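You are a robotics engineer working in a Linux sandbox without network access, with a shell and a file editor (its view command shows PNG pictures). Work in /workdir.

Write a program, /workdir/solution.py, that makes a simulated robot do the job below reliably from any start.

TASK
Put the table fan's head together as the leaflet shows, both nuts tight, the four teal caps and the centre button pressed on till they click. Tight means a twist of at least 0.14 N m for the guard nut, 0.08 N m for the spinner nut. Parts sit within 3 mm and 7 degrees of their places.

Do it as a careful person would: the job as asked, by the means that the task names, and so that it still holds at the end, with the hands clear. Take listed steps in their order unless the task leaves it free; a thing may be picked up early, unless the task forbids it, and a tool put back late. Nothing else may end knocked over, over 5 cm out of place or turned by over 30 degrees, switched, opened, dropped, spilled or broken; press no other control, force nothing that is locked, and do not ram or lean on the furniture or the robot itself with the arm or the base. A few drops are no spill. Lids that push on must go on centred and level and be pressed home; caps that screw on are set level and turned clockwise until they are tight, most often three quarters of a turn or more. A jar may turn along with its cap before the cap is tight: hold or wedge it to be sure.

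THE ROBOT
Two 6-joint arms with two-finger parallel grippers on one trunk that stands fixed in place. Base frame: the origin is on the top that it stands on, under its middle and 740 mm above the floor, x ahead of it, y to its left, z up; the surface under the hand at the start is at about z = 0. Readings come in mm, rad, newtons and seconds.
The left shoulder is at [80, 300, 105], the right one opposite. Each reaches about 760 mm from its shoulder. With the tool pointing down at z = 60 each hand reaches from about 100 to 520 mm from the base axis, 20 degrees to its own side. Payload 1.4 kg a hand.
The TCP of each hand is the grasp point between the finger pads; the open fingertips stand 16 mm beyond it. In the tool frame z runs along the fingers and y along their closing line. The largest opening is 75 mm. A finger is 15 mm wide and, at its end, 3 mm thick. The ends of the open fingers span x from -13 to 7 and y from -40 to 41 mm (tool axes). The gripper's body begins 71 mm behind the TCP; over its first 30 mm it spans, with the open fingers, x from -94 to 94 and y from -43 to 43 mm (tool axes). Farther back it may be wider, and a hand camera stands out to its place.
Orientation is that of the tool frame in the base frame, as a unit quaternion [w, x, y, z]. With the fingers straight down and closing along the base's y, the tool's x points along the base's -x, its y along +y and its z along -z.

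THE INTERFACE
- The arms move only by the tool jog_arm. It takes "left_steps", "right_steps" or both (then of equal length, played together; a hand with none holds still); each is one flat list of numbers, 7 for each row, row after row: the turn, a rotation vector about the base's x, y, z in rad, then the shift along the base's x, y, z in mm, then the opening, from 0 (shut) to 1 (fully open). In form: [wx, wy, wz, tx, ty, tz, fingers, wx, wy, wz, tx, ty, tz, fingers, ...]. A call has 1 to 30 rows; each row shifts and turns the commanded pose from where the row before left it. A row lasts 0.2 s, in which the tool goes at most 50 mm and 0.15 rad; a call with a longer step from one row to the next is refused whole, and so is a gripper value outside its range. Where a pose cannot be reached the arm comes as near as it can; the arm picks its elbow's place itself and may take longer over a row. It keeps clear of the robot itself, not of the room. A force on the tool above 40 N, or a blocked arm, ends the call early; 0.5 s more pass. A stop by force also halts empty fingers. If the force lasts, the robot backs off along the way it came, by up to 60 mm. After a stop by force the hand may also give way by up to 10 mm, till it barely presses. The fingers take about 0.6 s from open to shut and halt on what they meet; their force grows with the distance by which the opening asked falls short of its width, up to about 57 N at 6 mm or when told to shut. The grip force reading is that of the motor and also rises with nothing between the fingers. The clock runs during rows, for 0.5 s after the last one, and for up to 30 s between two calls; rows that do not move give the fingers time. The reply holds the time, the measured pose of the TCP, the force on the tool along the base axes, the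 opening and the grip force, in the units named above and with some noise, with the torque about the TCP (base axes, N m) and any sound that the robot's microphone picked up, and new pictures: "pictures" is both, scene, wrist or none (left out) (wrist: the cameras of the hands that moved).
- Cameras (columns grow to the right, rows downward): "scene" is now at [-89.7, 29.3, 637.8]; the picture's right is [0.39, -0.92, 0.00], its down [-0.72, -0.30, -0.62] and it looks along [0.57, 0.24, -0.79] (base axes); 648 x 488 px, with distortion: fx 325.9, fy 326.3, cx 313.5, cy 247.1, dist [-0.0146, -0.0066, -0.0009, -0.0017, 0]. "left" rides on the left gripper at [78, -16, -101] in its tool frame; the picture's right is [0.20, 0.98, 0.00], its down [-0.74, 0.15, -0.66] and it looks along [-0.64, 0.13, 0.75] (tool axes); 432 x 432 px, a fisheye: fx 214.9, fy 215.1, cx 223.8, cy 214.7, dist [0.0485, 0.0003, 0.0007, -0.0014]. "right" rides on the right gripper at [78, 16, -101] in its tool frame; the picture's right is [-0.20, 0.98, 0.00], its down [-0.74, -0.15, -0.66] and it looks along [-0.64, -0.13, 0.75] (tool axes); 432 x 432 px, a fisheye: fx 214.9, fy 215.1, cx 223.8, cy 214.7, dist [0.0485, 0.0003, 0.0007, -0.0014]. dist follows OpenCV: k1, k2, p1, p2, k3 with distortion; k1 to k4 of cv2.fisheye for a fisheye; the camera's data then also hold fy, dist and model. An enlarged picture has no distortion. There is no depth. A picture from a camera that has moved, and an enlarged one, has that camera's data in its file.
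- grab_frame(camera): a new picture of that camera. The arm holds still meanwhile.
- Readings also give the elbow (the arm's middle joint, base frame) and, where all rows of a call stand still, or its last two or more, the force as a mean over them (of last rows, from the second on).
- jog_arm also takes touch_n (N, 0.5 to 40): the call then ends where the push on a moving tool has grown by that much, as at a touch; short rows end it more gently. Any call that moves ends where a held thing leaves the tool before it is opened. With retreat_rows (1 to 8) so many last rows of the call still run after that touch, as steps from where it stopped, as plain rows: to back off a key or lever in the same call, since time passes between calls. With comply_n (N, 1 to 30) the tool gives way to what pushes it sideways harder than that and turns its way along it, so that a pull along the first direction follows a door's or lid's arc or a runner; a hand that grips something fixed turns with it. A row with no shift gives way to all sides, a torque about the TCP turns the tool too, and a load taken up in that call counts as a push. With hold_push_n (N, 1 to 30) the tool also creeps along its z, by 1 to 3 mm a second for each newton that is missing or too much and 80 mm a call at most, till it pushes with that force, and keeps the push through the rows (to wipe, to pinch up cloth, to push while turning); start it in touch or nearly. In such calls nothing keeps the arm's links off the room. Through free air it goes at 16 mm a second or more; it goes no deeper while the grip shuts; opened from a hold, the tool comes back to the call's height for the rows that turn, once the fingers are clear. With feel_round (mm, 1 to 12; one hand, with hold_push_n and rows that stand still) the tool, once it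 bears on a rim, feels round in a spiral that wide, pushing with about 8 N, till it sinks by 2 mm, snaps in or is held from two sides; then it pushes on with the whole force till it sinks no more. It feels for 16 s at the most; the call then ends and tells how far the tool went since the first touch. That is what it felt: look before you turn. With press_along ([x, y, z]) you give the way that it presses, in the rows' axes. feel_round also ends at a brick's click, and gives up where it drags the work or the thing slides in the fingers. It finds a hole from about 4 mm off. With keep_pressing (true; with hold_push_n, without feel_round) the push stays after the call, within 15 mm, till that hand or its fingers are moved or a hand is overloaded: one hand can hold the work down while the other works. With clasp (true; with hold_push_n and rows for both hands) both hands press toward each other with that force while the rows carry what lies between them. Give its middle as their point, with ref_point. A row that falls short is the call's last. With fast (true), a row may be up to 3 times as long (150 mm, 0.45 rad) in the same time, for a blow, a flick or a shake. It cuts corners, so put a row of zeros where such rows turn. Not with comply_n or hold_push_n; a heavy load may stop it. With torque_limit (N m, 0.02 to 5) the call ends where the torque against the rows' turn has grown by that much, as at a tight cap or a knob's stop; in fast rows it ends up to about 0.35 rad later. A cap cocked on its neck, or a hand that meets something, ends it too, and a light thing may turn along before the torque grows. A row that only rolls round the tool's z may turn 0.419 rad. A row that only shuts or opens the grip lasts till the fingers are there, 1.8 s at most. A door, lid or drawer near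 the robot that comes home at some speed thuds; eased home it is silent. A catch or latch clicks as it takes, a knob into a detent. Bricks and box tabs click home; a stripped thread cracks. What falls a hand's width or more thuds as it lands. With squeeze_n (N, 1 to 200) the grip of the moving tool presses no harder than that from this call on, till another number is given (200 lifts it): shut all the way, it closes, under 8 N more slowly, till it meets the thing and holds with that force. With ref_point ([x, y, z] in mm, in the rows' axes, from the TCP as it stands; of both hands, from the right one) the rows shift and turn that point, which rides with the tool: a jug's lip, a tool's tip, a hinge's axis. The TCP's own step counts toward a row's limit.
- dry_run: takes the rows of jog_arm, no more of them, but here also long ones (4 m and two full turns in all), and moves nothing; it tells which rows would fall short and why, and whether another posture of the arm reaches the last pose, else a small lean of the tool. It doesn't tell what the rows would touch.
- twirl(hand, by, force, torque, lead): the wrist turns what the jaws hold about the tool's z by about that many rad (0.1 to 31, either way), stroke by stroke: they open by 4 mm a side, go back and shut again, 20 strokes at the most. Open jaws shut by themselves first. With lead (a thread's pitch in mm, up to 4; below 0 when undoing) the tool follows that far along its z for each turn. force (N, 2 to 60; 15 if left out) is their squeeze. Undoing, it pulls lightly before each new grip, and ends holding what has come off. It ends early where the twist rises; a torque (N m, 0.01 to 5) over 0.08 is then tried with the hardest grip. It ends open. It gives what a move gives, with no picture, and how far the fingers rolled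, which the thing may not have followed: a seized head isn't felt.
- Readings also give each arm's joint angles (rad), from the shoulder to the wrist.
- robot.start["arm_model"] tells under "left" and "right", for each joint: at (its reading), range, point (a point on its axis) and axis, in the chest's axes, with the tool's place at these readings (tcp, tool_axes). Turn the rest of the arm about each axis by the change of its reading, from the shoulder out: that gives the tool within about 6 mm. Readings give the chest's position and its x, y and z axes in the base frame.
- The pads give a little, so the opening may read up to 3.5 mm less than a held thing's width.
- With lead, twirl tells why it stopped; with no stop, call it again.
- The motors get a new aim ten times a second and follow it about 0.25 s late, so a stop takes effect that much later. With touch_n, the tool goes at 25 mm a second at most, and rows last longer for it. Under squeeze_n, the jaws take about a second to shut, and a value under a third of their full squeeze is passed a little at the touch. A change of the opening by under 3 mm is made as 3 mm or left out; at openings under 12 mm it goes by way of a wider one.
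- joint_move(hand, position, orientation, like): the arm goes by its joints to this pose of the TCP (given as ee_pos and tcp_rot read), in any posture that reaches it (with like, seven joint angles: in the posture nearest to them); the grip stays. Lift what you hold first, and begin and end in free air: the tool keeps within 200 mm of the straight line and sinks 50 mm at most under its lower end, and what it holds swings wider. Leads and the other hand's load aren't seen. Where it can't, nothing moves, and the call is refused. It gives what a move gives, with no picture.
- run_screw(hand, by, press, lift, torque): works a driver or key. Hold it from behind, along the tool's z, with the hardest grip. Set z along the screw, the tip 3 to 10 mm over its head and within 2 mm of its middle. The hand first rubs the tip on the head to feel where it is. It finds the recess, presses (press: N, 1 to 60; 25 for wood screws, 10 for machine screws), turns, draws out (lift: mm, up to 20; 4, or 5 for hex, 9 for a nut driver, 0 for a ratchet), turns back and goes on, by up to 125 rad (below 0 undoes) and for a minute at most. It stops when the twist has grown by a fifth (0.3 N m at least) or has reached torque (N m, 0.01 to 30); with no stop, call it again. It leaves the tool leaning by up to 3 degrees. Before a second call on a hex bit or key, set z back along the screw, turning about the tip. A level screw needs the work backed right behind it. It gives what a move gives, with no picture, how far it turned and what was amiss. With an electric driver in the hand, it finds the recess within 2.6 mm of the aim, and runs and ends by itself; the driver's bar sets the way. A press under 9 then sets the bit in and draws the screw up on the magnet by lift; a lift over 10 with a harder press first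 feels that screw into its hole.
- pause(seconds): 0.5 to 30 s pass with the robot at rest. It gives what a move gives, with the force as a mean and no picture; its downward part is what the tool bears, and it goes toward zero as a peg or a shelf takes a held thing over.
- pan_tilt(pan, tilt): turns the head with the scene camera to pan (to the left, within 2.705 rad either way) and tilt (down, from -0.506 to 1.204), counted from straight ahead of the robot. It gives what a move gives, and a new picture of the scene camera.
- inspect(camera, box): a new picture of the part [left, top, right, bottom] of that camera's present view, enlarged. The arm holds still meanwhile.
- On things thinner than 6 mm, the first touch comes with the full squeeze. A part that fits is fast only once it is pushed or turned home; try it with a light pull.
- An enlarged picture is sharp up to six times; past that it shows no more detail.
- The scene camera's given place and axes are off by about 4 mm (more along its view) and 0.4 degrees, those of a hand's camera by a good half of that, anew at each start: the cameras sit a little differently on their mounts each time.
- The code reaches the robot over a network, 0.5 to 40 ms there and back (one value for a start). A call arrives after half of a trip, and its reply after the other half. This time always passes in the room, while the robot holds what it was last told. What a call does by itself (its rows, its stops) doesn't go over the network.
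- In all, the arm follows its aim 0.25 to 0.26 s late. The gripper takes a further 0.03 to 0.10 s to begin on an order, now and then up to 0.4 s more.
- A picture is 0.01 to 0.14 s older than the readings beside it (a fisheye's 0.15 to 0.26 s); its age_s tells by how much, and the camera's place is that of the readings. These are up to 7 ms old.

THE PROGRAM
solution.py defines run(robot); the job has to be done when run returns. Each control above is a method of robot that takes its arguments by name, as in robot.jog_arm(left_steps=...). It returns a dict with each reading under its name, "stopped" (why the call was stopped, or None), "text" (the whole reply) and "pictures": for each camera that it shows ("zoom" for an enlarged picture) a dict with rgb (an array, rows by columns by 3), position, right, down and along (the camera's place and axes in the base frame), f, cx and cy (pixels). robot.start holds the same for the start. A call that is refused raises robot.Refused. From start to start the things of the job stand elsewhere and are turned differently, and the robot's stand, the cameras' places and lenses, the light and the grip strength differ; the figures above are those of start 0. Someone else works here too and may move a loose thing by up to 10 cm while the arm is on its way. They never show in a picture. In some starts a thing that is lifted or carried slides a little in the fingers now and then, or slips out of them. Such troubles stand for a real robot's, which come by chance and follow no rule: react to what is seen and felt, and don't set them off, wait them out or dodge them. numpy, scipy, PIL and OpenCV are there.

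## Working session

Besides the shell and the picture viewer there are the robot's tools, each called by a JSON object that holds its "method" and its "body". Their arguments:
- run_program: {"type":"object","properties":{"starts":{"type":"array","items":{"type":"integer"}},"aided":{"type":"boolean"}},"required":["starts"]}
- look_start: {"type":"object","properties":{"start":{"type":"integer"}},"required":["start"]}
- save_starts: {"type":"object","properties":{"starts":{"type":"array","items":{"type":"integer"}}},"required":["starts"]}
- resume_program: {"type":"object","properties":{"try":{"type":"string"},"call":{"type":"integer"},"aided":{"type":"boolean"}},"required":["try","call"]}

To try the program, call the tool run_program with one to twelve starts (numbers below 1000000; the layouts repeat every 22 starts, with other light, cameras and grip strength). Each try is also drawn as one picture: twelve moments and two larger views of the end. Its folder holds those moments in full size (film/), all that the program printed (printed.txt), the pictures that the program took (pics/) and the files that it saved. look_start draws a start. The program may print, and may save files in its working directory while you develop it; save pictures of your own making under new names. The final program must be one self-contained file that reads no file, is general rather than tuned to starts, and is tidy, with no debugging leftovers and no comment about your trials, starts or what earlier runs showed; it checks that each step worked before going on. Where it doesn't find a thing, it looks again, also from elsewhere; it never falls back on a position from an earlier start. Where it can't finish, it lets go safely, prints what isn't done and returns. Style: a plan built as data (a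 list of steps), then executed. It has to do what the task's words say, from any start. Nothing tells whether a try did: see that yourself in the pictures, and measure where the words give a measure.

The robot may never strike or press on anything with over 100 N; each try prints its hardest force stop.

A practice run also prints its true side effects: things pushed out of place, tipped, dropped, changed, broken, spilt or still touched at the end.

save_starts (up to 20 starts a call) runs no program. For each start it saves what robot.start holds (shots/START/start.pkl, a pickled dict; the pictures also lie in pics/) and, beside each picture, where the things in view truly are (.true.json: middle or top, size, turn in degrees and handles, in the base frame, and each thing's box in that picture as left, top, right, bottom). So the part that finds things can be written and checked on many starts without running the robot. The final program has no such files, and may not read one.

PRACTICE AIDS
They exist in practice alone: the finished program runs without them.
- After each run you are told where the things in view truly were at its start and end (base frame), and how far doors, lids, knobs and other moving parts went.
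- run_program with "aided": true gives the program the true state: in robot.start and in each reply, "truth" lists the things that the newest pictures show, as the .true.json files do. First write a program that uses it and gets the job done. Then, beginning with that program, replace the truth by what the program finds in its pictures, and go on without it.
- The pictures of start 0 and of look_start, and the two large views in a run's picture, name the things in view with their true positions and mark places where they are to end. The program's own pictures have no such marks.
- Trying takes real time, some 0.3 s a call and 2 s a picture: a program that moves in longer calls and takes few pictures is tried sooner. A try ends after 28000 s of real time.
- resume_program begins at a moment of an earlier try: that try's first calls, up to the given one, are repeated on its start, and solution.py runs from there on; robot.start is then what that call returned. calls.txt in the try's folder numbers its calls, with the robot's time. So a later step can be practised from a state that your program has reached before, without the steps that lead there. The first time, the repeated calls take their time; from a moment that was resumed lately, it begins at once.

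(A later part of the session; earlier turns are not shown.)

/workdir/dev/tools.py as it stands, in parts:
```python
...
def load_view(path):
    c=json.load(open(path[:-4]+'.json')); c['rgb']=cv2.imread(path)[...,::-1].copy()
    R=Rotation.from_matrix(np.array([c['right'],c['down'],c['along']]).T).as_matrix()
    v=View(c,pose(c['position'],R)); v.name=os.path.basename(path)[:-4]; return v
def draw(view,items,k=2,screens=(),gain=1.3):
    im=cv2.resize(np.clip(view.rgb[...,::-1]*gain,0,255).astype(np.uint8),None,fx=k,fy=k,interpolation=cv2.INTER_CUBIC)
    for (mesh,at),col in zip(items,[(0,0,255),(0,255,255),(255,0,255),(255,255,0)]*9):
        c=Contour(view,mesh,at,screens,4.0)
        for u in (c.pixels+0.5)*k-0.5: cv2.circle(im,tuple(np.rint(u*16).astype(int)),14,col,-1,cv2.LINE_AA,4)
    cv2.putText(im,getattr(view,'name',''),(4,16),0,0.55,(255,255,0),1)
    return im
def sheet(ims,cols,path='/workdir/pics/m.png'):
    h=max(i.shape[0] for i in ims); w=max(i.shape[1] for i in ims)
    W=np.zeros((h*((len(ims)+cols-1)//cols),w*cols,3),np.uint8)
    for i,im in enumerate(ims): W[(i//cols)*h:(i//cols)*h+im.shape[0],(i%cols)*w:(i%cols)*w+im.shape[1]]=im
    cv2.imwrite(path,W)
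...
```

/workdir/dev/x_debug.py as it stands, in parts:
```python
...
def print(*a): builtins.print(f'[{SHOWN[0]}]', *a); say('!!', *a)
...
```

{"method": "run_program", "body": {"starts": [250,251,252,253,254,255,256,257,258,259,260,261]}}

```text
start 250: the program ran to its end; ended at 1315 s after 857 calls; force stops 0; side effects: none; picture: runs/075_start250/film.png
truly, at the start (base frame, mm): rear guard middle [677.0, 70.0, 35.0], turned 79.0 degrees; shaft spacer middle [535.0, 260.0, 24.0], turned -180.0 degrees; fan propeller middle [638.0, 264.0, 21.0], turned -109.0 degrees; front guard middle [260.0, 83.0, 32.0], turned -180.0 degrees; guard nut middle [490.0, 205.0, 17.0], turned -180.0 degrees; spinner nut middle [440.0, 175.0, 20.0], turned 179.0 degrees; guard cap middle [294.0, 262.0, 18.0], turned 111.0 degrees; guard cap middle [405.0, 250.0, 18.0], turned 29.0 degrees; guard cap middle [341.0, 211.0, 18.0], turned 100.0 degrees; guard cap middle [377.0, 200.0, 18.0], turned 31.0 degrees; centre button middle [228.0, 256.0, 18.0], turned -70.0 degrees; fan head leaflet middle [480.0, -165.0, 133.0], turned 180.0 degrees; fan job board middle [510.0, 145.0, 21.0], turned -180.0 degrees; fan housing middle [510.0, 100.0, 69.0], turned -180.0 degrees
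truly, at the end (base frame, mm): rear guard middle [510.0, 100.0, 97.0], turned 93.0 degrees; shaft spacer middle [510.0, 100.0, 93.0], turned -174.0 degrees; fan propeller middle [505.0, 100.0, 108.0], turned -127.0 degrees; front guard middle [511.0, 99.0, 128.0], turned -177.0 degrees; guard nut middle [510.0, 100.0, 82.0], turned 88.0 degrees; spinner nut middle [510.0, 100.0, 127.0], turned -141.0 degrees; guard cap middle [443.0, 161.0, 117.0], turned 79.0 degrees; guard cap middle [578.0, 39.0, 117.0], turned 64.0 degrees; guard cap middle [571.0, 167.0, 117.0], turned 93.0 degrees; guard cap middle [449.0, 32.0, 117.0], turned -31.0 degrees; centre button middle [511.0, 99.0, 150.0], turned -35.0 degrees; fan head leaflet middle [480.0, -165.0, 133.0], turned 180.0 degrees; fan job board middle [510.0, 145.0, 21.0], turned 180.0 degrees; fan housing middle [510.0, 100.0, 69.0], turned -179.0 degrees
The fan's head is put together.

start 251: the program ran to its end; ended at 1303 s after 843 calls; force stops 0; side effects: none; picture: runs/075_start251/film.png
truly, at the start (base frame, mm): rear guard middle [775.0, 83.0, 35.0], turned -180.0 degrees; shaft spacer middle [535.0, 260.0, 24.0], turned -180.0 degrees; fan propeller middle [698.0, 261.0, 21.0], turned -177.0 degrees; front guard middle [195.0, 96.0, 32.0], turned -180.0 degrees; guard nut middle [490.0, 205.0, 17.0], turned -180.0 degrees; spinner nut middle [572.0, 271.0, 20.0], turned 82.0 degrees; guard cap middle [332.0, 105.0, 18.0], turned 138.0 degrees; guard cap middle [422.0, 265.0, 18.0], turned -180.0 degrees; guard cap middle [389.0, 126.0, 18.0], turned 109.0 degrees; guard cap middle [425.0, 214.0, 18.0], turned -121.0 degrees; centre button middle [228.0, 294.0, 18.0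], turned -113.0 degrees; fan head leaflet middle [484.0, -181.0, 133.0], turned 175.0 degrees; fan job board middle [510.0, 145.0, 21.0], turned -180.0 degrees; fan housing middle [510.0, 100.0, 69.0], turned -180.0 degrees
truly, at the end (base frame, mm): rear guard middle [510.0, 99.0, 97.0], turned 180.0 degrees; fan propeller middle [509.0, 105.0, 108.0], turned 165.0 degrees; front guard middle [510.0, 99.0, 128.0], turned 179.0 degrees; guard nut middle [510.0, 99.0, 82.0], turned 93.0 degrees; spinner nut middle [510.0, 99.0, 127.0], turned 105.0 degrees; guard cap middle [575.0, 163.0, 117.0], turned 151.0 degrees; guard cap middle [445.0, 35.0, 117.0], turned 109.0 degrees; guard cap middle [446.0, 164.0, 117.0], turned 80.0 degrees; guard cap middle [574.0, 34.0, 117.0], turned -120.0 degrees; centre button middle [510.0, 99.0, 150.0], turned -75.0 degrees; fan head leaflet middle [484.0, -181.0, 133.0], turned 175.0 degrees; fan job board middle [510.0, 145.0, 21.0], turned 180.0 degrees; fan housing middle [510.0, 99.0, 69.0], turned 180.0 degrees
The fan's head is put together.

start 252: the program ran to its end; ended at 1313 s after 876 calls; force stops 0; side effects: none; picture: runs/075_start252/film.png
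truly, at the start (base frame, mm): rear guard middle [775.0, 83.0, 35.0], turned -180.0 degrees; shaft spacer middle [535.0, 260.0, 24.0], turned -180.0 degrees; fan propeller middle [642.0, 231.0, 21.0], turned 180.0 degrees; front guard middle [260.0, 83.0, 32.0], turned 180.0 degrees; guard nut middle [452.0, 202.0, 17.0], turned 73.0 degrees; spinner nut middle [411.0, 139.0, 20.0], turned -56.0 degrees; guard cap middle [315.0, 271.0, 18.0], turned -15.0 degrees; guard cap middle [462.0, 271.0, 18.0], turned -35.0 degrees; guard cap middle [351.0, 269.0, 18.0], turned -169.0 degrees; guard cap middle [324.0, 197.0, 18.0], turned 125.0 degrees; fan head leaflet middle [509.0, -158.0, 133.0], turned 176.0 degrees; fan job board middle [510.0, 145.0, 21.0], turned 180.0 degrees; fan housing middle [510.0, 100.0, 69.0], turned 180.0 degrees
truly, at the end (base frame, mm): rear guard middle [510.0, 100.0, 97.0], turned -178.0 degrees; fan propeller middle [508.0, 105.0, 108.0], turned 165.0 degrees; front guard middle [510.0, 100.0, 128.0], turned -178.0 degrees; guard nut middle [510.0, 100.0, 82.0], turned -7.0 degrees; spinner nut middle [510.0, 100.0, 127.0], turned -9.0 degrees; guard cap middle [576.0, 38.0, 117.0], turned 2.0 degrees; guard cap middle [444.0, 162.0, 117.0], turned -73.0 degrees; guard cap middle [572.0, 166.0, 117.0], turned 176.0 degrees; guard cap middle [448.0, 33.0, 117.0], turned 67.0 degrees; centre button middle [510.0, 100.0, 150.0], turned 9.0 degrees; fan head leaflet middle [509.0, -158.0, 133.0], turned 176.0 degrees; fan job board middle [510.0, 145.0, 21.0], turned 180.0 degrees; fan housing middle [510.0, 100.0, 69.0], turned 180.0 degrees
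The fan's head is put together.

start 253: the program ran to its end; ended at 1294 s after 831 calls; force stops 0; side effects: none; picture: runs/075_start253/film.png
truly, at the start (base frame, mm): rear guard middle [775.0, 83.0, 35.0], turned 180.0 degrees; shaft spacer middle [535.0, 260.0, 24.0], turned -180.0 degrees; fan propeller middle [648.0, 269.0, 21.0], turned -46.0 degrees; front guard middle [192.0, 114.0, 32.0], turned -98.0 degrees; guard nut middle [490.0, 205.0, 17.0], turned 180.0 degrees; spinner nut middle [395.0, 148.0, 20.0], turned 75.0 degrees; guard cap middle [349.0, 181.0, 18.0], turned -100.0 degrees; guard cap middle [377.0, 246.0, 18.0], turned 19.0 degrees; guard cap middle [411.0, 98.0, 18.0], turned -95.0 degrees; guard cap middle [303.0, 246.0, 18.0], turned -177.0 degrees; centre button middle [246.0, 303.0, 18.0], turned -172.0 degrees; fan head leaflet middle [474.0, -182.0, 133.0], turned 176.0 degrees; fan job board middle [510.0, 145.0, 21.0], turned -180.0 degrees; fan housing middle [510.0, 100.0, 69.0], turned -180.0 degrees
truly, at the end (base frame, mm): rear guard middle [510.0, 100.0, 97.0], turned 179.0 degrees; fan propeller middle [508.0, 95.0, 108.0], turned -67.0 degrees; front guard middle [510.0, 100.0, 128.0], turned -90.0 degrees; guard nut middle [510.0, 100.0, 82.0], turned 98.0 degrees; spinner nut middle [510.0, 100.0, 127.0], turned 106.0 degrees; guard cap middle [445.0, 36.0, 117.0], turned -155.0 degrees; guard cap middle [575.0, 164.0, 117.0], turned 6.0 degrees; guard cap middle [574.0, 35.0, 117.0], turned -56.0 degrees; guard cap middle [446.0, 165.0, 117.0], turned 140.0 degrees; centre button middle [510.0, 100.0, 150.0], turned -152.0 degrees; fan head leaflet middle [474.0, -182.0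, 133.0], turned 176.0 degrees; fan job board middle [510.0, 145.0, 21.0], turned 180.0 degrees; fan housing middle [510.0, 100.0, 69.0], turned 180.0 degrees
The fan's head is put together.

start 254: the program ran to its end; ended at 1563 s after 1020 calls; force stops 0; side effects: none; picture: runs/075_start254/film.png
truly, at the start (base frame, mm): rear guard middle [775.0, 83.0, 35.0], turned 180.0 degrees; shaft spacer middle [535.0, 260.0, 24.0], turned -180.0 degrees; fan propeller middle [645.0, 258.0, 21.0], turned 86.0 degrees; front guard middle [162.0, 99.0, 32.0], turned -176.0 degrees; guard nut middle [503.0, 183.0, 17.0], turned 16.0 degrees; spinner nut middle [321.0, 97.0, 20.0], turned 57.0 degrees; guard cap middle [371.0, 211.0, 18.0], turned 66.0 degrees; guard cap middle [345.0, 150.0, 18.0], turned -128.0 degrees; guard cap middle [405.0, 101.0, 18.0], turned -74.0 degrees; guard cap middle [380.0, 138.0, 18.0], turned 158.0 degrees; centre button middle [263.0, 300.0, 18.0], turned -84.0 degrees; fan job board middle [510.0, 145.0, 21.0], turned 180.0 degrees; fan head leaflet middle [487.0, -181.0, 133.0], turned 173.0 degrees; fan housing middle [510.0, 100.0, 69.0], turned -180.0 degrees
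truly, at the end (base frame, mm): rear guard middle [510.0, 100.0, 97.0], turned -178.0 degrees; fan propeller middle [515.0, 101.0, 108.0], turned 68.0 degrees; front guard middle [511.0, 100.0, 128.0], turned -88.0 degrees; guard nut middle [510.0, 100.0, 82.0], turned 0.0 degrees; spinner nut middle [510.0, 100.0, 127.0], turned 122.0 degrees; guard cap middle [576.0, 37.0, 117.0], turned 86.0 degrees; guard cap middle [573.0, 166.0, 117.0], turned -120.0 degrees; guard cap middle [444.0, 162.0, 117.0], turned -84.0 degrees; guard cap middle [447.0, 34.0, 117.0], turned 32.0 degrees; centre button middle [511.0, 100.0, 150.0], turned -139.0 degrees; fan head leaflet middle [487.0, -181.0, 133.0], turned 173.0 degrees; fan job board middle [510.0, 145.0, 21.0], turned 180.0 degrees; fan housing middle [510.0, 100.0, 69.0], turned 180.0 degrees
press cap 3 on: the arm was stopped: stopped in row 11 (left hand): the held thing left the tool
The fan's head is put together.

start 255: the program ran to its end; ended at 1302 s after 847 calls; force stops 0; side effects: none; picture: runs/075_start255/film.png
truly, at the start (base frame, mm): rear guard middle [775.0, 83.0, 35.0], turned -180.0 degrees; shaft spacer middle [535.0, 260.0, 24.0], turned -180.0 degrees; fan propeller middle [690.0, 264.0, 21.0], turned 69.0 degrees; front guard middle [206.0, 107.0, 32.0], turned 10.0 degrees; guard nut middle [490.0, 205.0, 17.0], turned -180.0 degrees; spinner nut middle [412.0, 105.0, 20.0], turned 128.0 degrees; guard cap middle [346.0, 128.0, 18.0], turned 123.0 degrees; guard cap middle [356.0, 231.0, 18.0], turned -31.0 degrees; guard cap middle [416.0, 161.0, 18.0], turned 77.0 degrees; guard cap middle [424.0, 265.0, 18.0], turned 7.0 degrees; centre button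 middle [206.0, 321.0, 13.0], turned 158.0 degrees; fan job board middle [510.0, 145.0, 21.0], turned -180.0 degrees; fan housing middle [510.0, 100.0, 69.0], turned -180.0 degrees; fan head leaflet middle [584.0, -146.0, 133.0], turned -179.0 degrees
truly, at the end (base frame, mm): rear guard middle [510.0, 99.0, 97.0], turned -178.0 degrees; fan propeller middle [516.0, 99.0, 108.0], turned 49.0 degrees; front guard middle [510.0, 99.0, 128.0], turned 2.0 degrees; guard nut middle [510.0, 99.0, 82.0], turned 92.0 degrees; spinner nut middle [510.0, 99.0, 127.0], turned 171.0 degrees; guard cap middle [448.0, 33.0, 117.0], turned 72.0 degrees; guard cap middle [573.0, 166.0, 117.0], turned -40.0 degrees; guard cap middle [444.0, 162.0, 117.0], turned 38.0 degrees; guard cap middle [577.0, 37.0, 117.0], turned 31.0 degrees; centre button middle [510.0, 99.0, 150.0], turned 37.0 degrees; fan head leaflet middle [584.0, -146.0, 133.0], turned -179.0 degrees; fan job board middle [510.0, 145.0, 21.0], turned 180.0 degrees; fan housing middle [510.0, 99.0, 69.0], turned 180.0 degrees
The fan's head is put together.

start 256: the program ran to its end; ended at 1329 s after 866 calls; force stops 0; side effects: none; picture: runs/075_start256/film.png
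truly, at the start (base frame, mm): rear guard middle [775.0, 83.0, 35.0], turned 180.0 degrees; shaft spacer middle [535.0, 260.0, 24.0], turned -180.0 degrees; fan propeller middle [642.0, 231.0, 21.0], turned 180.0 degrees; front guard middle [289.0, 111.0, 32.0], turned -168.0 degrees; guard nut middle [519.0, 205.0, 17.0], turned -178.0 degrees; spinner nut middle [423.0, 133.0, 20.0], turned 27.0 degrees; guard cap middle [385.0, 253.0, 18.0], turned -20.0 degrees; guard cap middle [435.0, 175.0, 18.0], turned -64.0 degrees; guard cap middle [305.0, 237.0, 18.0], turned 3.0 degrees; guard cap middle [434.0, 224.0, 18.0], turned 157.0 degrees; centre button middle [161.0, 91.0, 18.0], turned -2.0 degrees; fan job board middle [510.0, 145.0, 21.0], turned 180.0 degrees; fan housing middle [510.0, 100.0, 69.0], turned 180.0 degrees; fan head leaflet middle [583.0, -147.0, 133.0], turned -177.0 degrees
truly, at the end (base frame, mm): rear guard middle [510.0, 100.0, 97.0], turned -178.0 degrees; fan propeller middle [508.0, 105.0, 108.0], turned 165.0 degrees; front guard middle [510.0, 100.0, 128.0], turned -178.0 degrees; guard nut middle [510.0, 100.0, 82.0], turned 92.0 degrees; spinner nut middle [510.0, 100.0, 127.0], turned 119.0 degrees; guard cap middle [448.0, 33.0, 117.0], turned -90.0 degrees; guard cap middle [444.0, 162.0, 117.0], turned -87.0 degrees; guard cap middle [576.0, 38.0, 117.0], turned 16.0 degrees; guard cap middle [572.0, 166.0, 117.0], turned 142.0 degrees; centre button middle [510.0, 100.0, 150.0], turned 22.0 degrees; fan head leaflet middle [583.0, -147.0, 133.0], turned -177.0 degrees; fan job board middle [510.0, 145.0, 21.0], turned 180.0 degrees; fan housing middle [510.0, 100.0, 69.0], turned 180.0 degrees
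The fan's head is put together.

start 257: the program ran to its end; ended at 1210 s after 775 calls; force stops 0; side effects: none; picture: runs/075_start257/film.png
truly, at the start (base frame, mm): rear guard middle [775.0, 83.0, 35.0], turned 180.0 degrees; shaft spacer middle [535.0, 260.0, 24.0], turned -180.0 degrees; fan propeller middle [663.0, 278.0, 21.0], turned 108.0 degrees; front guard middle [205.0, 77.0, 32.0], turned -176.0 degrees; guard nut middle [490.0, 205.0, 17.0], turned 180.0 degrees; spinner nut middle [376.0, 202.0, 20.0], turned -164.0 degrees; guard cap middle [334.0, 205.0, 18.0], turned -54.0 degrees; guard cap middle [302.0, 197.0, 18.0], turned -75.0 degrees; guard cap middle [322.0, 261.0, 18.0], turned 15.0 degrees; guard cap middle [427.0, 270.0, 18.0], turned -34.0 degrees; centre button middle [184.0, 254.0, 18.0], turned 135.0 degrees; fan head leaflet middle [505.0, -176.0, 133.0], turned -179.0 degrees; fan job board middle [510.0, 145.0, 21.0], turned -180.0 degrees; fan housing middle [510.0, 100.0, 69.0], turned -180.0 degrees
truly, at the end (base frame, mm): rear guard middle [510.0, 100.0, 97.0], turned -178.0 degrees; shaft spacer middle [510.0, 99.0, 93.0], turned 162.0 degrees; fan propeller middle [514.0, 103.0, 108.0], turned 86.0 degrees; front guard middle [510.0, 100.0, 128.0], turned -178.0 degrees; guard nut middle [510.0, 100.0, 82.0], turned 90.0 degrees; spinner nut middle [510.0, 100.0, 127.0], turned -125.0 degrees; guard cap middle [573.0, 166.0, 117.0], turned -60.0 degrees; guard cap middle [444.0, 162.0, 117.0], turned -94.0 degrees; guard cap middle [448.0, 34.0, 117.0], turned -68.0 degrees; guard cap middle [576.0, 37.0, 117.0], turned -19.0 degrees; centre button middle [510.0, 100.0, 150.0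], turned -152.0 degrees; fan head leaflet middle [505.0, -176.0, 133.0], turned -179.0 degrees; fan job board middle [510.0, 145.0, 21.0], turned 180.0 degrees; fan housing middle [510.0, 100.0, 69.0], turned -180.0 degrees
The fan's head is put together.

start 258: the program ran to its end; ended at 1266 s after 829 calls; force stops 0; side effects: none; picture: runs/075_start258/film.png
truly, at the start (base frame, mm): rear guard middle [775.0, 83.0, 35.0], turned -180.0 degrees; shaft spacer middle [535.0, 260.0, 24.0], turned -180.0 degrees; fan propeller middle [642.0, 231.0, 21.0], turned 180.0 degrees; front guard middle [260.0, 83.0, 32.0], turned -180.0 degrees; guard nut middle [490.0, 205.0, 17.0], turned -180.0 degrees; spinner nut middle [428.0, 155.0, 20.0], turned -10.0 degrees; guard cap middle [404.0, 245.0, 18.0], turned 62.0 degrees; guard cap middle [306.0, 254.0, 18.0], turned -122.0 degrees; guard cap middle [472.0, 267.0, 18.0], turned 171.0 degrees; guard cap middle [323.0, 205.0, 18.0], turned -139.0 degrees; centre button middle [251.0, 212.0, 18.0], turned -177.0 degrees; fan job board middle [510.0, 145.0, 21.0], turned 180.0 degrees; fan housing middle [510.0, 100.0, 69.0], turned 180.0 degrees; fan head leaflet middle [585.0, -163.0, 133.0], turned -177.0 degrees
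truly, at the end (base frame, mm): rear guard middle [510.0, 100.0, 97.0], turned -178.0 degrees; shaft spacer middle [510.0, 100.0, 93.0], turned 164.0 degrees; fan propeller middle [505.0, 100.0, 108.0], turned -125.0 degrees; front guard middle [510.0, 101.0, 128.0], turned -178.0 degrees; guard nut middle [510.0, 100.0, 82.0], turned 87.0 degrees; spinner nut middle [510.0, 100.0, 127.0], turned 34.0 degrees; guard cap middle [448.0, 34.0, 117.0], turned 60.0 degrees; guard cap middle [572.0, 167.0, 117.0], turned -131.0 degrees; guard cap middle [444.0, 162.0, 117.0], turned 133.0 degrees; guard cap middle [577.0, 38.0, 117.0], turned -96.0 degrees; centre button middle [510.0, 101.0, 150.0], turned 152.0 degrees; fan head leaflet middle [585.0, -163.0, 133.0], turned -177.0 degrees; fan job board middle [510.0, 145.0, 21.0], turned 180.0 degrees; fan housing middle [510.0, 100.0, 69.0], turned -180.0 degrees
The fan's head is put together.

start 259: the program ran to its end; ended at 1192 s after 772 calls; force stops 0; side effects: none; picture: runs/075_start259/film.png
truly, at the start (base frame, mm): rear guard middle [775.0, 83.0, 35.0], turned -180.0 degrees; shaft spacer middle [535.0, 260.0, 24.0], turned -180.0 degrees; fan propeller middle [642.0, 231.0, 21.0], turned 180.0 degrees; front guard middle [260.0, 83.0, 32.0], turned 180.0 degrees; guard nut middle [537.0, 187.0, 17.0], turned 147.0 degrees; spinner nut middle [398.0, 246.0, 20.0], turned -119.0 degrees; guard cap middle [365.0, 123.0, 18.0], turned -166.0 degrees; guard cap middle [409.0, 169.0, 18.0], turned -158.0 degrees; guard cap middle [346.0, 192.0, 18.0], turned -31.0 degrees; guard cap middle [309.0, 239.0, 18.0], turned 151.0 degrees; centre button middle [192.0, 208.0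, 18.0], turned 130.0 degrees; fan head leaflet middle [529.0, -183.0, 133.0], turned 178.0 degrees; fan job board middle [510.0, 145.0, 21.0], turned 180.0 degrees; fan housing middle [510.0, 100.0, 69.0], turned 180.0 degrees
truly, at the end (base frame, mm): rear guard middle [510.0, 100.0, 97.0], turned -179.0 degrees; fan propeller middle [508.0, 105.0, 108.0], turned 164.0 degrees; front guard middle [510.0, 100.0, 128.0], turned -179.0 degrees; guard nut middle [510.0, 100.0, 82.0], turned 117.0 degrees; spinner nut middle [510.0, 100.0, 127.0], turned -88.0 degrees; guard cap middle [576.0, 37.0, 117.0], turned -126.0 degrees; guard cap middle [444.0, 163.0, 117.0], turned 180.0 degrees; guard cap middle [573.0, 166.0, 117.0], turned -31.0 degrees; guard cap middle [447.0, 34.0, 117.0], turned 148.0 degrees; centre button middle [510.0, 100.0, 150.0], turned -159.0 degrees; fan head leaflet middle [529.0, -183.0, 133.0], turned 178.0 degrees; fan job board middle [510.0, 145.0, 21.0], turned 180.0 degrees; fan housing middle [510.0, 100.0, 69.0], turned 180.0 degrees
The fan's head is put together.

start 260: the program ran to its end; ended at 1256 s after 821 calls; force stops 0; side effects: none; picture: runs/075_start260/film.png
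truly, at the start (base frame, mm): rear guard middle [676.0, 76.0, 35.0], turned -177.0 degrees; shaft spacer middle [535.0, 260.0, 24.0], turned -180.0 degrees; fan propeller middle [693.0, 269.0, 21.0], turned -89.0 degrees; front guard middle [181.0, 108.0, 32.0], turned 170.0 degrees; guard nut middle [490.0, 205.0, 17.0], turned 180.0 degrees; spinner nut middle [367.0, 167.0, 20.0], turned 132.0 degrees; guard cap middle [366.0, 267.0, 18.0], turned 90.0 degrees; guard cap middle [381.0, 214.0, 18.0], turned 148.0 degrees; guard cap middle [327.0, 218.0, 18.0], turned 170.0 degrees; guard cap middle [369.0, 99.0, 18.0], turned -123.0 degrees; centre button middle [234.0, 277.0, 18.0], turned 89.0 degrees; fan head leaflet middle [515.0, -165.0, 133.0], turned 176.0 degrees; fan job board middle [510.0, 145.0, 21.0], turned -180.0 degrees; fan housing middle [510.0, 100.0, 69.0], turned -180.0 degrees; stabiliser job board middle [510.0, -63.0, -173.0], turned 180.0 degrees
truly, at the end (base frame, mm): rear guard middle [510.0, 100.0, 97.0], turned 179.0 degrees; fan propeller middle [505.0, 99.0, 108.0], turned -110.0 degrees; front guard middle [510.0, 100.0, 128.0], turned 179.0 degrees; guard nut middle [510.0, 100.0, 82.0], turned 90.0 degrees; spinner nut middle [510.0, 100.0, 127.0], turned 179.0 degrees; guard cap middle [573.0, 34.0, 117.0], turned 110.0 degrees; guard cap middle [575.0, 163.0, 117.0], turned 141.0 degrees; guard cap middle [445.0, 36.0, 117.0], turned 167.0 degrees; guard cap middle [446.0, 165.0, 117.0], turned -148.0 degrees; centre button middle [510.0, 100.0, 150.0], turned 28.0 degrees; fan head leaflet middle [515.0, -165.0, 133.0], turned 176.0 degrees; fan job board middle [510.0, 145.0, 21.0], turned 180.0 degrees; fan housing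 middle [510.0, 100.0, 69.0], turned 180.0 degrees; stabiliser job board middle [510.0, -63.0, -173.0], turned 180.0 degrees
The fan's head is put together.

start 261: the program ran to its end; ended at 2987 s after 1873 calls; force stops 0; side effects: none; picture: runs/075_start261/film.png
truly, at the start (base frame, mm): rear guard middle [775.0, 83.0, 35.0], turned 180.0 degrees; shaft spacer middle [535.0, 260.0, 24.0], turned -180.0 degrees; fan propeller middle [651.0, 251.0, 21.0], turned -86.0 degrees; front guard middle [260.0, 83.0, 32.0], turned 180.0 degrees; guard nut middle [460.0, 219.0, 17.0], turned 80.0 degrees; spinner nut middle [633.0, 106.0, 20.0], turned -104.0 degrees; guard cap middle [373.0, 148.0, 18.0], turned -161.0 degrees; guard cap middle [408.0, 136.0, 18.0], turned 118.0 degrees; guard cap middle [374.0, 111.0, 18.0], turned -93.0 degrees; guard cap middle [400.0, 184.0, 18.0], turned -99.0 degrees; centre button middle [239.0, 305.0, 18.0], turned 162.0 degrees; fan head leaflet middle [472.0, -177.0, 133.0], turned 176.0 degrees; fan job board middle [510.0, 145.0, 21.0], turned -180.0 degrees; fan housing middle [510.0, 100.0, 69.0], turned -180.0 degrees
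truly, at the end (base frame, mm): rear guard middle [510.0, 100.0, 97.0], turned -178.0 degrees; fan propeller middle [505.0, 98.0, 108.0], turned -105.0 degrees; front guard middle [510.0, 100.0, 128.0], turned -178.0 degrees; guard nut middle [510.0, 100.0, 82.0], turned 57.0 degrees; spinner nut middle [510.0, 100.0, 127.0], turned -33.0 degrees; guard cap middle [577.0, 38.0, 117.0], turned -116.0 degrees; guard cap middle [572.0, 167.0, 117.0], turned 121.0 degrees; guard cap middle [443.0, 162.0, 117.0], turned -117.0 degrees; guard cap middle [449.0, 33.0, 117.0], turned -49.0 degrees; centre button middle [155.0, 282.0, 18.0], turned -157.0 degrees; fan head leaflet middle [472.0, -177.0, 133.0], turned 176.0 degrees; fan job board middle [510.0, 145.0, 21.0], turned 180.0 degrees; fan housing middle [510.0, 100.0, 69.0], turned -180.0 degrees
press the centre button on: no way to take the button
press the centre button on: no way to take the button
press the centre button on: no way to take the button
press the centre button on: no way to take the button
press the centre button on: no way to take the button
press the centre button on: no way to take the button
Not done: press the centre button on
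```

View /workdir/runs/075_start261/film.png

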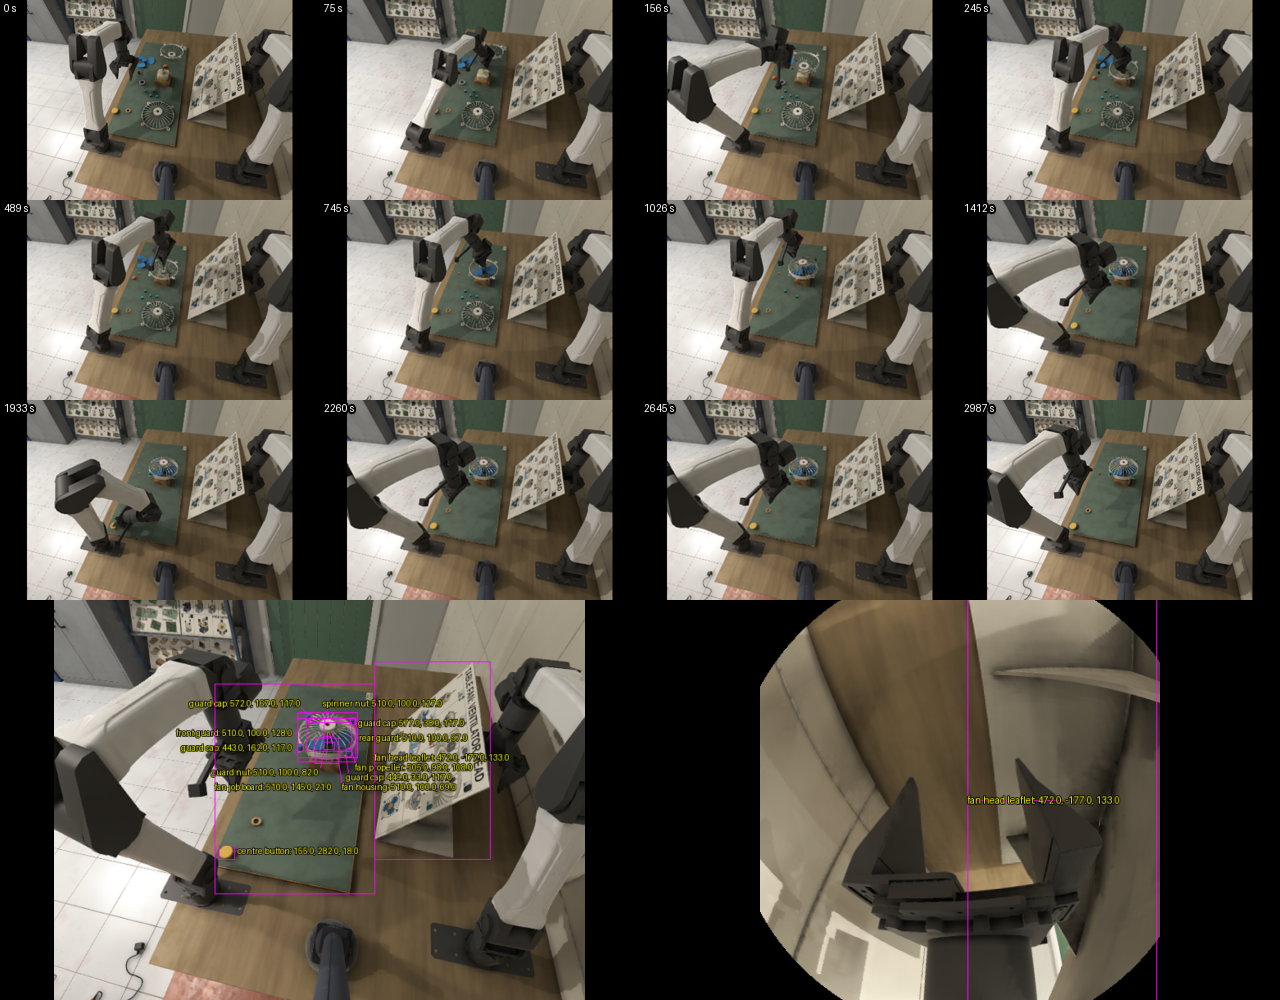

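```bash
cd /workdir/runs/075_start261; ls; ls pics | wc -l; head -c 600 calls.txt; echo; awk 'NR>=740 && NR<=900' calls.txt | cut -c1-150
```

```text
calls.txt
film
film.png
pics
printed.txt
solution.py
704
1 1.0 s pause
2 1.0 s grab_frame
3 1.1 s dry_run
4 2.4 s jog_arm
5 3.4 s pause
6 3.4 s grab_frame
7 3.7 s inspect
8 4.3 s dry_run
9 5.8 s jog_arm
10 6.8 s pause
11 7.8 s pause
12 7.8 s inspect
13 7.8 s inspect
14 7.9 s inspect
15 8.1 s inspect
16 8.4 s dry_run
17 10.1 s jog_arm
18 11.2 s pause
19 11.2 s inspect
20 11.6 s dry_run
21 13.3 s jog_arm
22 14.3 s pause
23 14.3 s inspect
24 14.6 s dry_run
25 17.3 s jog_arm
26 18.3 s pause
27 18.3 s inspect
28 18.4 s dry_run
29 20.4 s jog_arm
30 21.4 s pause
31 21.4 s inspect
32 21.6 s dry_run
33 23.1 s jog_arm
34 24.1 s pause
35 24.1 s inspect
36 24.2
740 1150.6 s jog_arm
741 1150.6 s inspect
742 1150.8 s inspect
743 1153.8 s jog_arm
744 1155.3 s jog_arm
745 1156.8 s jog_arm
746 1158.3 s jog_arm
747 1160.8 s jog_arm
748 1162.6 s jog_arm
749 1164.3 s jog_arm
750 1166.0 s jog_arm
751 1168.5 s jog_arm
752 1169.4 s jog_arm
753 1170.3 s jog_arm
754 1171.7 s jog_arm
755 1172.8 s dry_run
756 1172.9 s dry_run
757 1176.0 s jog_arm
758 1177.0 s pause
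759 1177.0 s inspect
760 1178.4 s jog_arm
761 1178.5 s dry_run
762 1180.6 s jog_arm
763 1181.6 s pause
764 1181.6 s grab_frame
765 1181.8 s inspect
766 1188.5 s dry_run
767 1188.6 s dry_run
768 1188.6 s dry_run
769 1191.2 s jog_arm
770 1192.2 s pause
771 1194.7 s jog_arm
772 1194.7 s inspect
773 1197.5 s jog_arm
774 1199.0 s jog_arm
775 1200.5 s jog_arm
776 1202.0 s jog_arm
777 1203.5 s jog_arm
778 1204.8 s jog_arm
779 1210.2 s jog_arm
780 1211.1 s jog_arm
781 1212.6 s jog_arm
782 1213.5 s jog_arm
783 1213.5 s dry_run
784 1215.7 s jog_arm
785 1216.7 s pause
786 1216.7 s grab_frame
787 1216.9 s inspect
788 1225.3 s dry_run
789 1225.3 s dry_run
790 1225.3 s dry_run
791 1227.5 s jog_arm
792 1228.5 s pause
793 1231.0 s jog_arm
794 1231.0 s inspect
795 1234.7 s jog_arm
796 1236.2 s jog_arm
797 1237.8 s jog_arm
798 1239.3 s jog_arm
799 1240.8 s jog_arm
800 1242.1 s jog_arm
801 1247.4 s jog_arm
802 1248.3 s jog_arm
803 1249.9 s jog_arm
804 1250.8 s jog_arm
805 1250.8 s dry_run
806 1253.0 s jog_arm
807 1254.0 s pause
808 1254.0 s grab_frame
809 1254.2 s inspect
810 1261.7 s dry_run
811 1261.7 s dry_run
812 1261.8 s dry_run
813 1263.9 s jog_arm
814 1264.9 s pause
815 1267.4 s jog_arm
816 1269.2 s jog_arm
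817 1269.2 s inspect
818 1272.9 s jog_arm
819 1274.6 s jog_arm
820 1276.1 s jog_arm
821 1277.6 s jog_arm
822 1279.1 s jog_arm
823 1280.5 s jog_arm
824 1285.8 s jog_arm
825 1286.7 s jog_arm
826 1288.2 s jog_arm
827 1289.2 s jog_arm
828 1289.2 s dry_run
829 1291.3 s jog_arm
830 1292.3 s pause
831 1292.4 s grab_frame
832 1292.5 s inspect
833 1300.1 s dry_run
834 1300.1 s dry_run
835 1300.2 s dry_run
836 1302.3 s jog_arm
837 1303.3 s pause
838 1304.3 s pause
839 1306.8 s jog_arm
840 1306.8 s inspect
841 1310.3 s jog_arm
842 1311.9 s jog_arm
843 1313.4 s jog_arm
844 1314.9 s jog_arm
845 1316.4 s jog_arm
846 1317.7 s jog_arm
847 1323.0 s jog_arm
848 1324.0 s jog_arm
849 1325.5 s jog_arm
850 1326.4 s jog_arm
851 1326.4 s dry_run
852 1328.6 s jog_arm
853 1329.6 s pause
854 1330.6 s pause
855 1330.6 s grab_frame
856 1330.8 s inspect
857 1338.1 s dry_run
858 1338.1 s dry_run
859 1338.2 s dry_run
860 1340.4 s jog_arm
861 1341.4 s pause
862 1343.9 s jog_arm
863 1343.9 s inspect
864 1347.5 s jog_arm
865 1349.1 s jog_arm
866 1350.6 s jog_arm
867 1352.1 s jog_arm
868 1353.6 s jog_arm
869 1355.1 s jog_arm
870 1356.5 s jog_arm
871 1361.8 s jog_arm
872 1362.7 s jog_arm
873 1364.2 s jog_arm
874 1365.3 s jog_arm
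875 1365.4 s dry_run
876 1367.5 s jog_arm
877 1368.5 s pause
878 1368.5 s grab_frame
879 1368.7 s inspect
880 1376.1 s dry_run
881 1376.1 s dry_run
882 1376.1 s dry_run
883 1378.3 s jog_arm
884 1379.3 s pause
885 1381.9 s jog_arm
886 1381.9 s inspect
887 1385.4 s jog_arm
888 1386.9 s jog_arm
889 1388.4 s jog_arm
890 1389.9 s jog_arm
891 1391.4 s jog_arm
892 1392.8 s jog_arm
893 1398.1 s jog_arm
894 1399.0 s jog_arm
895 1400.5 s jog_arm
896 1401.4 s jog_arm
897 1401.5 s dry_run
898 1403.6 s jog_arm
899 1404.6 s pause
900 1404.6 s grab_frame
```

```bash
cd /workdir/runs/075_start261; ls pics | sed -n '1,6p'; ls pics | grep png | wc -l; grep -c "inspect\|grab_frame" calls.txt; awk '$4=="inspect"||$4=="grab_frame"{n++; if($1>=755 && $1<=860) print n, $0}' calls.txt; ls film; cd /workdir/dev; cat g_room.py
```

```text
000_left.json
000_left.png
000_right.json
000_right.png
000_scene.json
000_scene.png
352
349
205 759 1177.0 s inspect
206 764 1181.6 s grab_frame
207 765 1181.8 s inspect
208 772 1194.7 s inspect
209 786 1216.7 s grab_frame
210 787 1216.9 s inspect
211 794 1231.0 s inspect
212 808 1254.0 s grab_frame
213 809 1254.2 s inspect
214 817 1269.2 s inspect
215 831 1292.4 s grab_frame
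216 832 1292.5 s inspect
217 840 1306.8 s inspect
218 855 1330.6 s grab_frame
219 856 1330.8 s inspect
00_0s.png
01_75s.png
02_156s.png
03_245s.png
04_489s.png
05_745s.png
06_1026s.png
07_1412s.png
08_1933s.png
09_2260s.png
10_2645s.png
11_2987s.png


# ---------------------------------------------------------------- room for the hand

BOARD = 11.0
TIP, PAD = np.array([7.5, 0.0, 16.0]), np.array([1.5, 0.0, 13.5])
OWN_SIDE = -60.0
OTHER_SIDE = np.array([(x, OWN_SIDE - 130, 0, 130, 0, 300) for x in range(380, 800, 50)], float)
SHOULDER = np.array([(60, 300, 0, 58, 0, 150)], float)


class Part:
    """A thing and where it was last seen; once it sits on a host, it goes along with that."""

    def __init__(self, kind, local, host=None):
        self.kind, self.local, self.host, self.fallen = kind, local, host, False

    @property
    def at(self):
        return self.host.at @ self.local if self.host else self.local

    @at.setter
    def at(self, there):
        self.local, self.host = there, None

    @property
    def tipped(self):
        return tilt_of(self.at) > 10 * DEG

    @property
    def place(self):
        return self.at[:3, 3]

    @property
    def screen(self):
        return self.kind.mesh, self.at

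    @property
    def ball(self):
        return carry(self.at, UP * self.kind.height / 2), math.hypot(self.kind.radius, self.kind.height / 2)

    def rings(self):
        if self.tipped:
            points, middle = carry(self.at, self.kind.mesh.points), self.ball[0][:2]
            return np.array([(*middle, 0, np.linalg.norm(points[:, :2] - middle, axis=1).max(), 0, points[:, 2].max())])
        rings = self.kind.bulk.copy()
        feet = carry(self.at, rings[:, [0, 1, 4]])
        rings[:, 5] += feet[:, 2] - rings[:, 4]
        rings[:, [0, 1, 4]] = feet
        return rings


def lying(kind, middle, axes):
    """The pose of a thing with these axes that lies on the board under the point."""
    at = pose(middle, axes) @ pose(-UP * kind.height / 2)
    return shifted(at, (BOARD - carry(at, kind.mesh.points)[:, 2].min()) * UP)


def rings_of(parts):
    return np.vstack([part.rings() for part in parts] + [OTHER_SIDE, SHOULDER])


def clearance(points, rings, enough=30.0):
    """The least distance from the points to the rings, up to enough; it is below 0 inside them."""
    low, high = points.min(0) - enough, points.max(0) + enough
    near = (rings[:, :2] + rings[:, 3:4] > low[:2]) & (rings[:, :2] - rings[:, 3:4] < high[:2])
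    rings = rings[near.all(1) & (rings[:, 5] > low[2])]
    points = points[points[:, 2] < rings[:, 5].max(initial=-1e3) + enough]
    if not len(points):
        return enough
    off = np.hypot(points[:, :1] - rings[:, 0], points[:, 1:2] - rings[:, 1])
    beside = np.maximum(np.where(rings[:, 2] > 0, rings[:, 2], -1e3) - off, off - rings[:, 3])
    above = np.maximum(rings[:, 4] - points[:, 2:], points[:, 2:] - rings[:, 5])
    return min(enough, np.where((beside > 0) & (above > 0), np.hypot(beside, above), np.maximum(beside, above)).min())


def strewn(corners, pitch):
    """Points over a quad, at most pitch apart."""
    a, b, c, d = corners
    u, v = (np.linspace(0, 1, 2 + int(max(np.linalg.norm(p), np.linalg.norm(q)) / pitch))
            for p, q in ((b - a, c - d), (d - a, c - b)))
    u, v = (grid.reshape(-1, 1) for grid in np.meshgrid(u, v))
    return (a * (1 - u) + b * u) * (1 - v) + (d * (1 - u) + c * u) * v


def skin(mesh, pitch):
    points = np.vstack([strewn(corners, pitch) for corners in mesh.points[mesh.quads]])
    return points[np.unique(np.rint(points * 2 / pitch), axis=0, return_index=True)[1]]


def block(low, high):
    (x0, y0, z0), (x1, y1, z1) = low, high
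    outline = np.array([(x0, y0), (x1, y0), (x1, y1), (x0, y1)], float)
    middle = np.tile(outline.mean(0), (4, 1))
    return [np.c_[ring, np.full(4, z)] for ring, z in ((middle, z0), (outline, z0), (outline, z1), (middle, z1))]


class HandBulk:
    """Points over the hand, in the tool's frame."""

    def __init__(self):
        camera = carry(pose((84, -18, -110), turn([0, -42 * DEG, 0])), block((-13, -14, -13), (13, 14, 13)))
        body = Mesh(block((-95, -45, -95), (10, 45, -62)), lathe([(30, -150), (30, -95)], 12, (-44, 0)),
                    lathe([(0, -215), (45, -215), (45, -150)], 12, (-44, 0)), block((-16, -22, -128), (70, 4, -108)), camera)
        self.body, self.fingers = skin(body, 14.0), skin(finger_mesh(0.02), 7.0)

    def points(self, opening):
        return np.vstack([self.body, self.fingers + np.sign(self.fingers[:, 1:2]) * [0, opening / 2, 0]])


def gripping(point, azimuth, lean, by=TIP):
    """The tool's pose with the lowest corners of its fingertips, or their pads, to both sides of the point."""
    axes = leaning(azimuth, lean)
    return pose(point - axes @ by, axes)


def stance_of(tool):
    """The azimuth and the lean of a tool."""
    azimuth = math.atan2(-tool[0, 1], tool[1, 1])
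    return azimuth, math.atan2(tool[:3, 2] @ heading(azimuth), -tool[2, 2])
```

```bash
cd /workdir/runs/075_start261; ls pics | grep png | sed -n '205,225p'; cd /workdir/dev; cat > z4.py <<'E'
exec(open('/workdir/dev/tools.py').read())
fs=sorted(glob.glob('/workdir/runs/075_start261/pics/*.png'))[3:]
ims=[]
for f in fs[204:216]:
    v=load_view(f); im=draw(v,[],432/max(v.size)); ims.append(im); print(os.path.basename(f), v.eye, v.camera[:3,2])
sheet(ims,4)
E
python z4.py
```

```text
249_zoom.png
250_zoom.png
254_zoom.png
255_zoom.png
261_zoom.png
262_zoom.png
283_zoom.png
284_zoom.png
296_zoom.png
297_zoom.png
309_zoom.png
310_zoom.png
322_zoom.png
323_zoom.png
335_zoom.png
336_zoom.png
347_zoom.png
348_zoom.png
365_zoom.png
367_zoom.png
375_zoom.png
255_zoom.png [396.2  32.2 146.1] [ 0.86  0.48 -0.17]
261_zoom.png [396.8  33.6 140.6] [ 0.86  0.48 -0.18]
262_zoom.png [396.8  33.6 140.6] [ 0.86  0.48 -0.18]
283_zoom.png [412.5  12.5 154. ] [ 0.74  0.61 -0.3 ]
284_zoom.png [412.5  12.5 154. ] [ 0.74  0.61 -0.3 ]
296_zoom.png [412.2  12.5 152.9] [ 0.73  0.61 -0.3 ]
297_zoom.png [412.2  12.5 152.9] [ 0.73  0.61 -0.3 ]
309_zoom.png [412.3  13.6 151.5] [ 0.74  0.61 -0.3 ]
310_zoom.png [412.3  13.6 151.5] [ 0.74  0.61 -0.3 ]
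322_zoom.png [413.1  13.9 149.2] [ 0.73  0.61 -0.3 ]
323_zoom.png [413.1  13.9 149.2] [ 0.73  0.61 -0.3 ]
335_zoom.png [412.1  12.2 148.6] [ 0.73  0.61 -0.3 ]
```

View /workdir/pics/m.png

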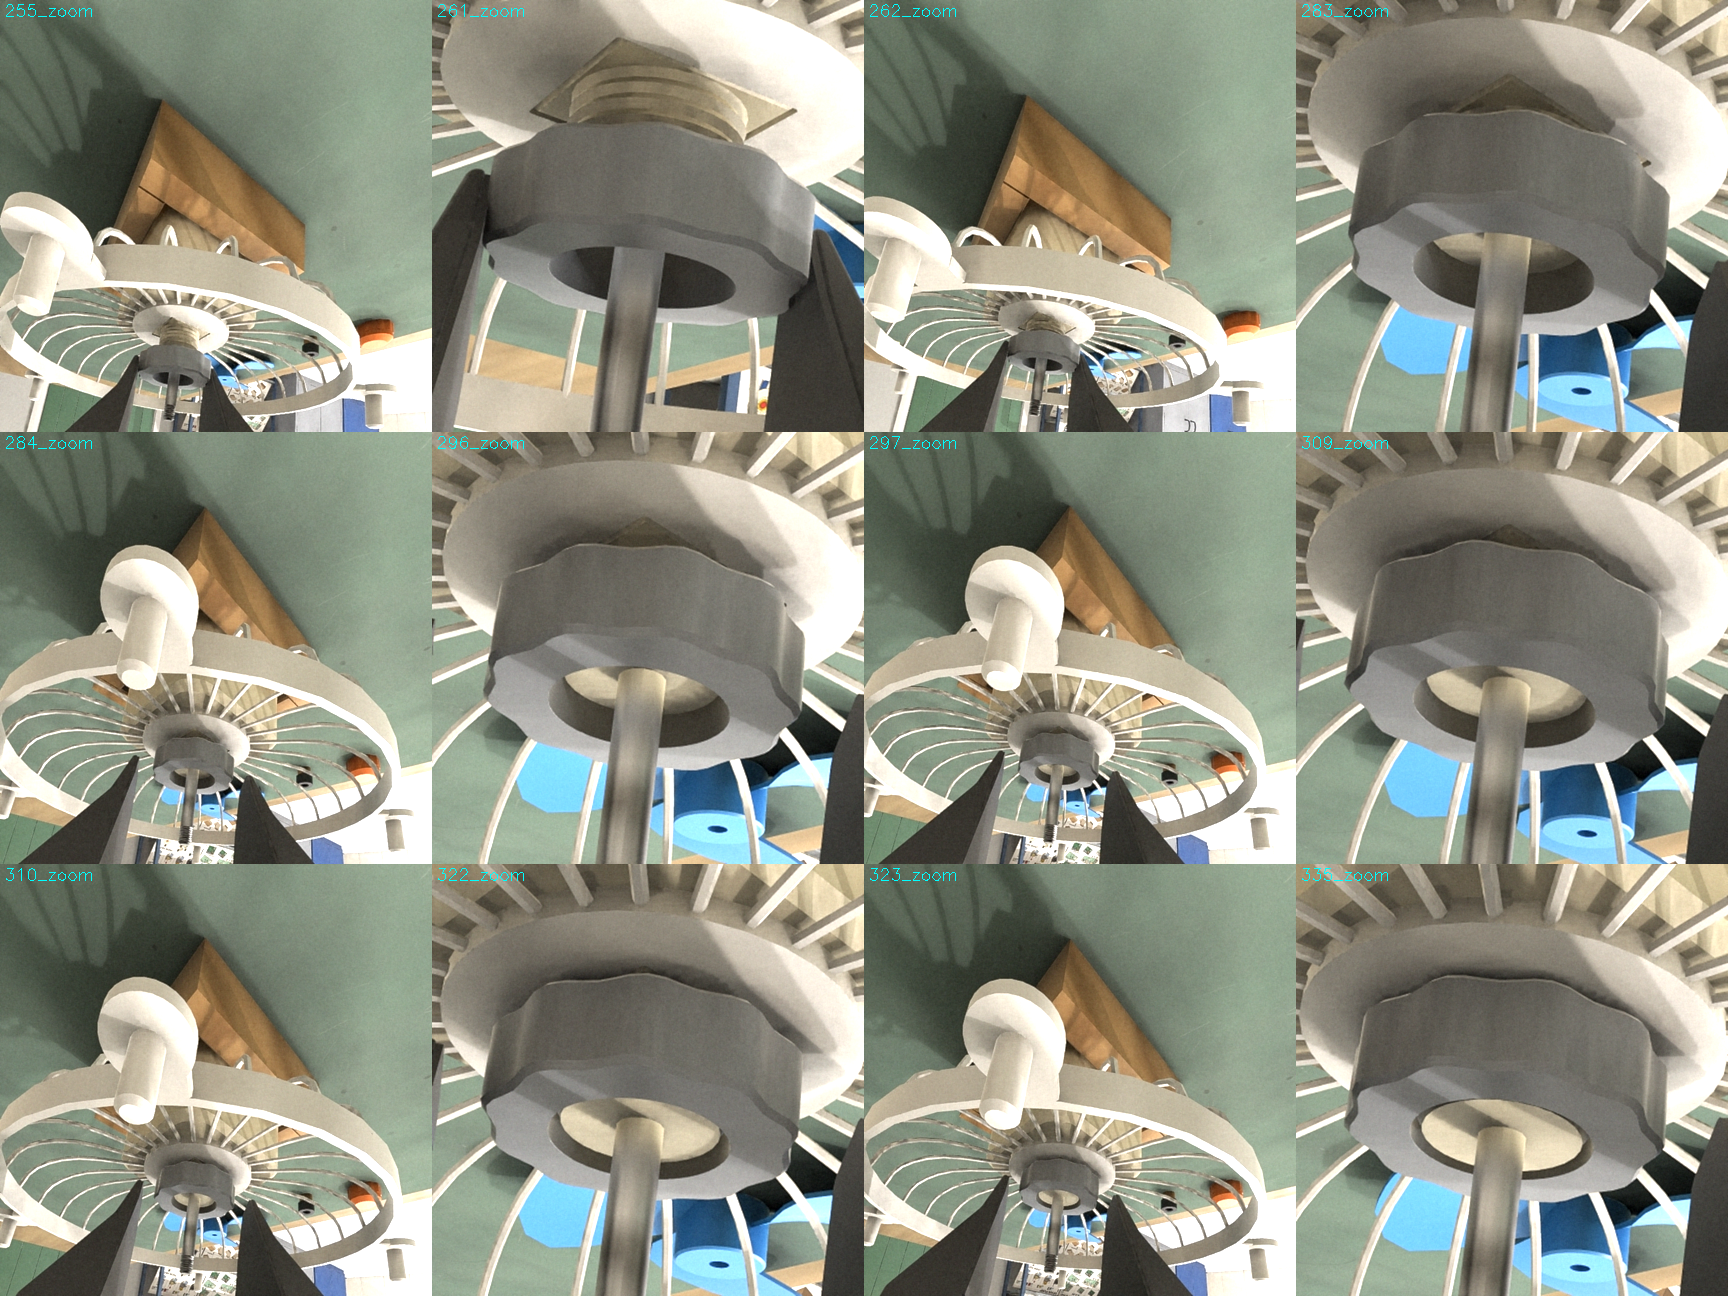

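```bash
cd /workdir/dev; cat > z4.py <<'E'
exec(open('/workdir/dev/tools.py').read())
fs=sorted(glob.glob('/workdir/runs/075_start261/pics/*.png'),key=lambda f:int(os.path.basename(f).split('_')[0]))
fs=[f for f in fs if int(os.path.basename(f).split('_')[0])>=758]
ims=[]
for f in fs[:12]:
    v=load_view(f); im=draw(v,[],330/max(v.size)); ims.append(im); print(os.path.basename(f), v.eye, v.camera[:3,2])
sheet(ims,4)
E
python z4.py
```

```text
759_zoom.png [340.7 -44.4 187.1] [ 0.81  0.52 -0.27]
760_zoom.png [340.4 -44.7 187.4] [ 0.81  0.52 -0.26]
776_zoom.png [246.8 120.2 115. ] [ 0.96 -0.14 -0.22]
778_zoom.png [246.2 121.4  96.5] [ 0.96 -0.14 -0.23]
784_zoom.png [248.6 122.5  92.5] [ 0.96 -0.14 -0.23]
790_zoom.png [338.9 225.7 195.8] [ 0.82 -0.53 -0.22]
791_zoom.png [338.9 225.7 195.7] [ 0.82 -0.52 -0.22]
795_zoom.png [339.2 228.2 193. ] [ 0.82 -0.53 -0.23]
796_zoom.png [339.1 228.  193. ] [ 0.82 -0.53 -0.23]
801_zoom.png [339.6 228.3 183.6] [ 0.82 -0.53 -0.23]
802_zoom.png [339.6 228.  183.5] [ 0.82 -0.53 -0.23]
819_zoom.png [169.5 196.9 114.6] [ 0.55  0.79 -0.26]
```

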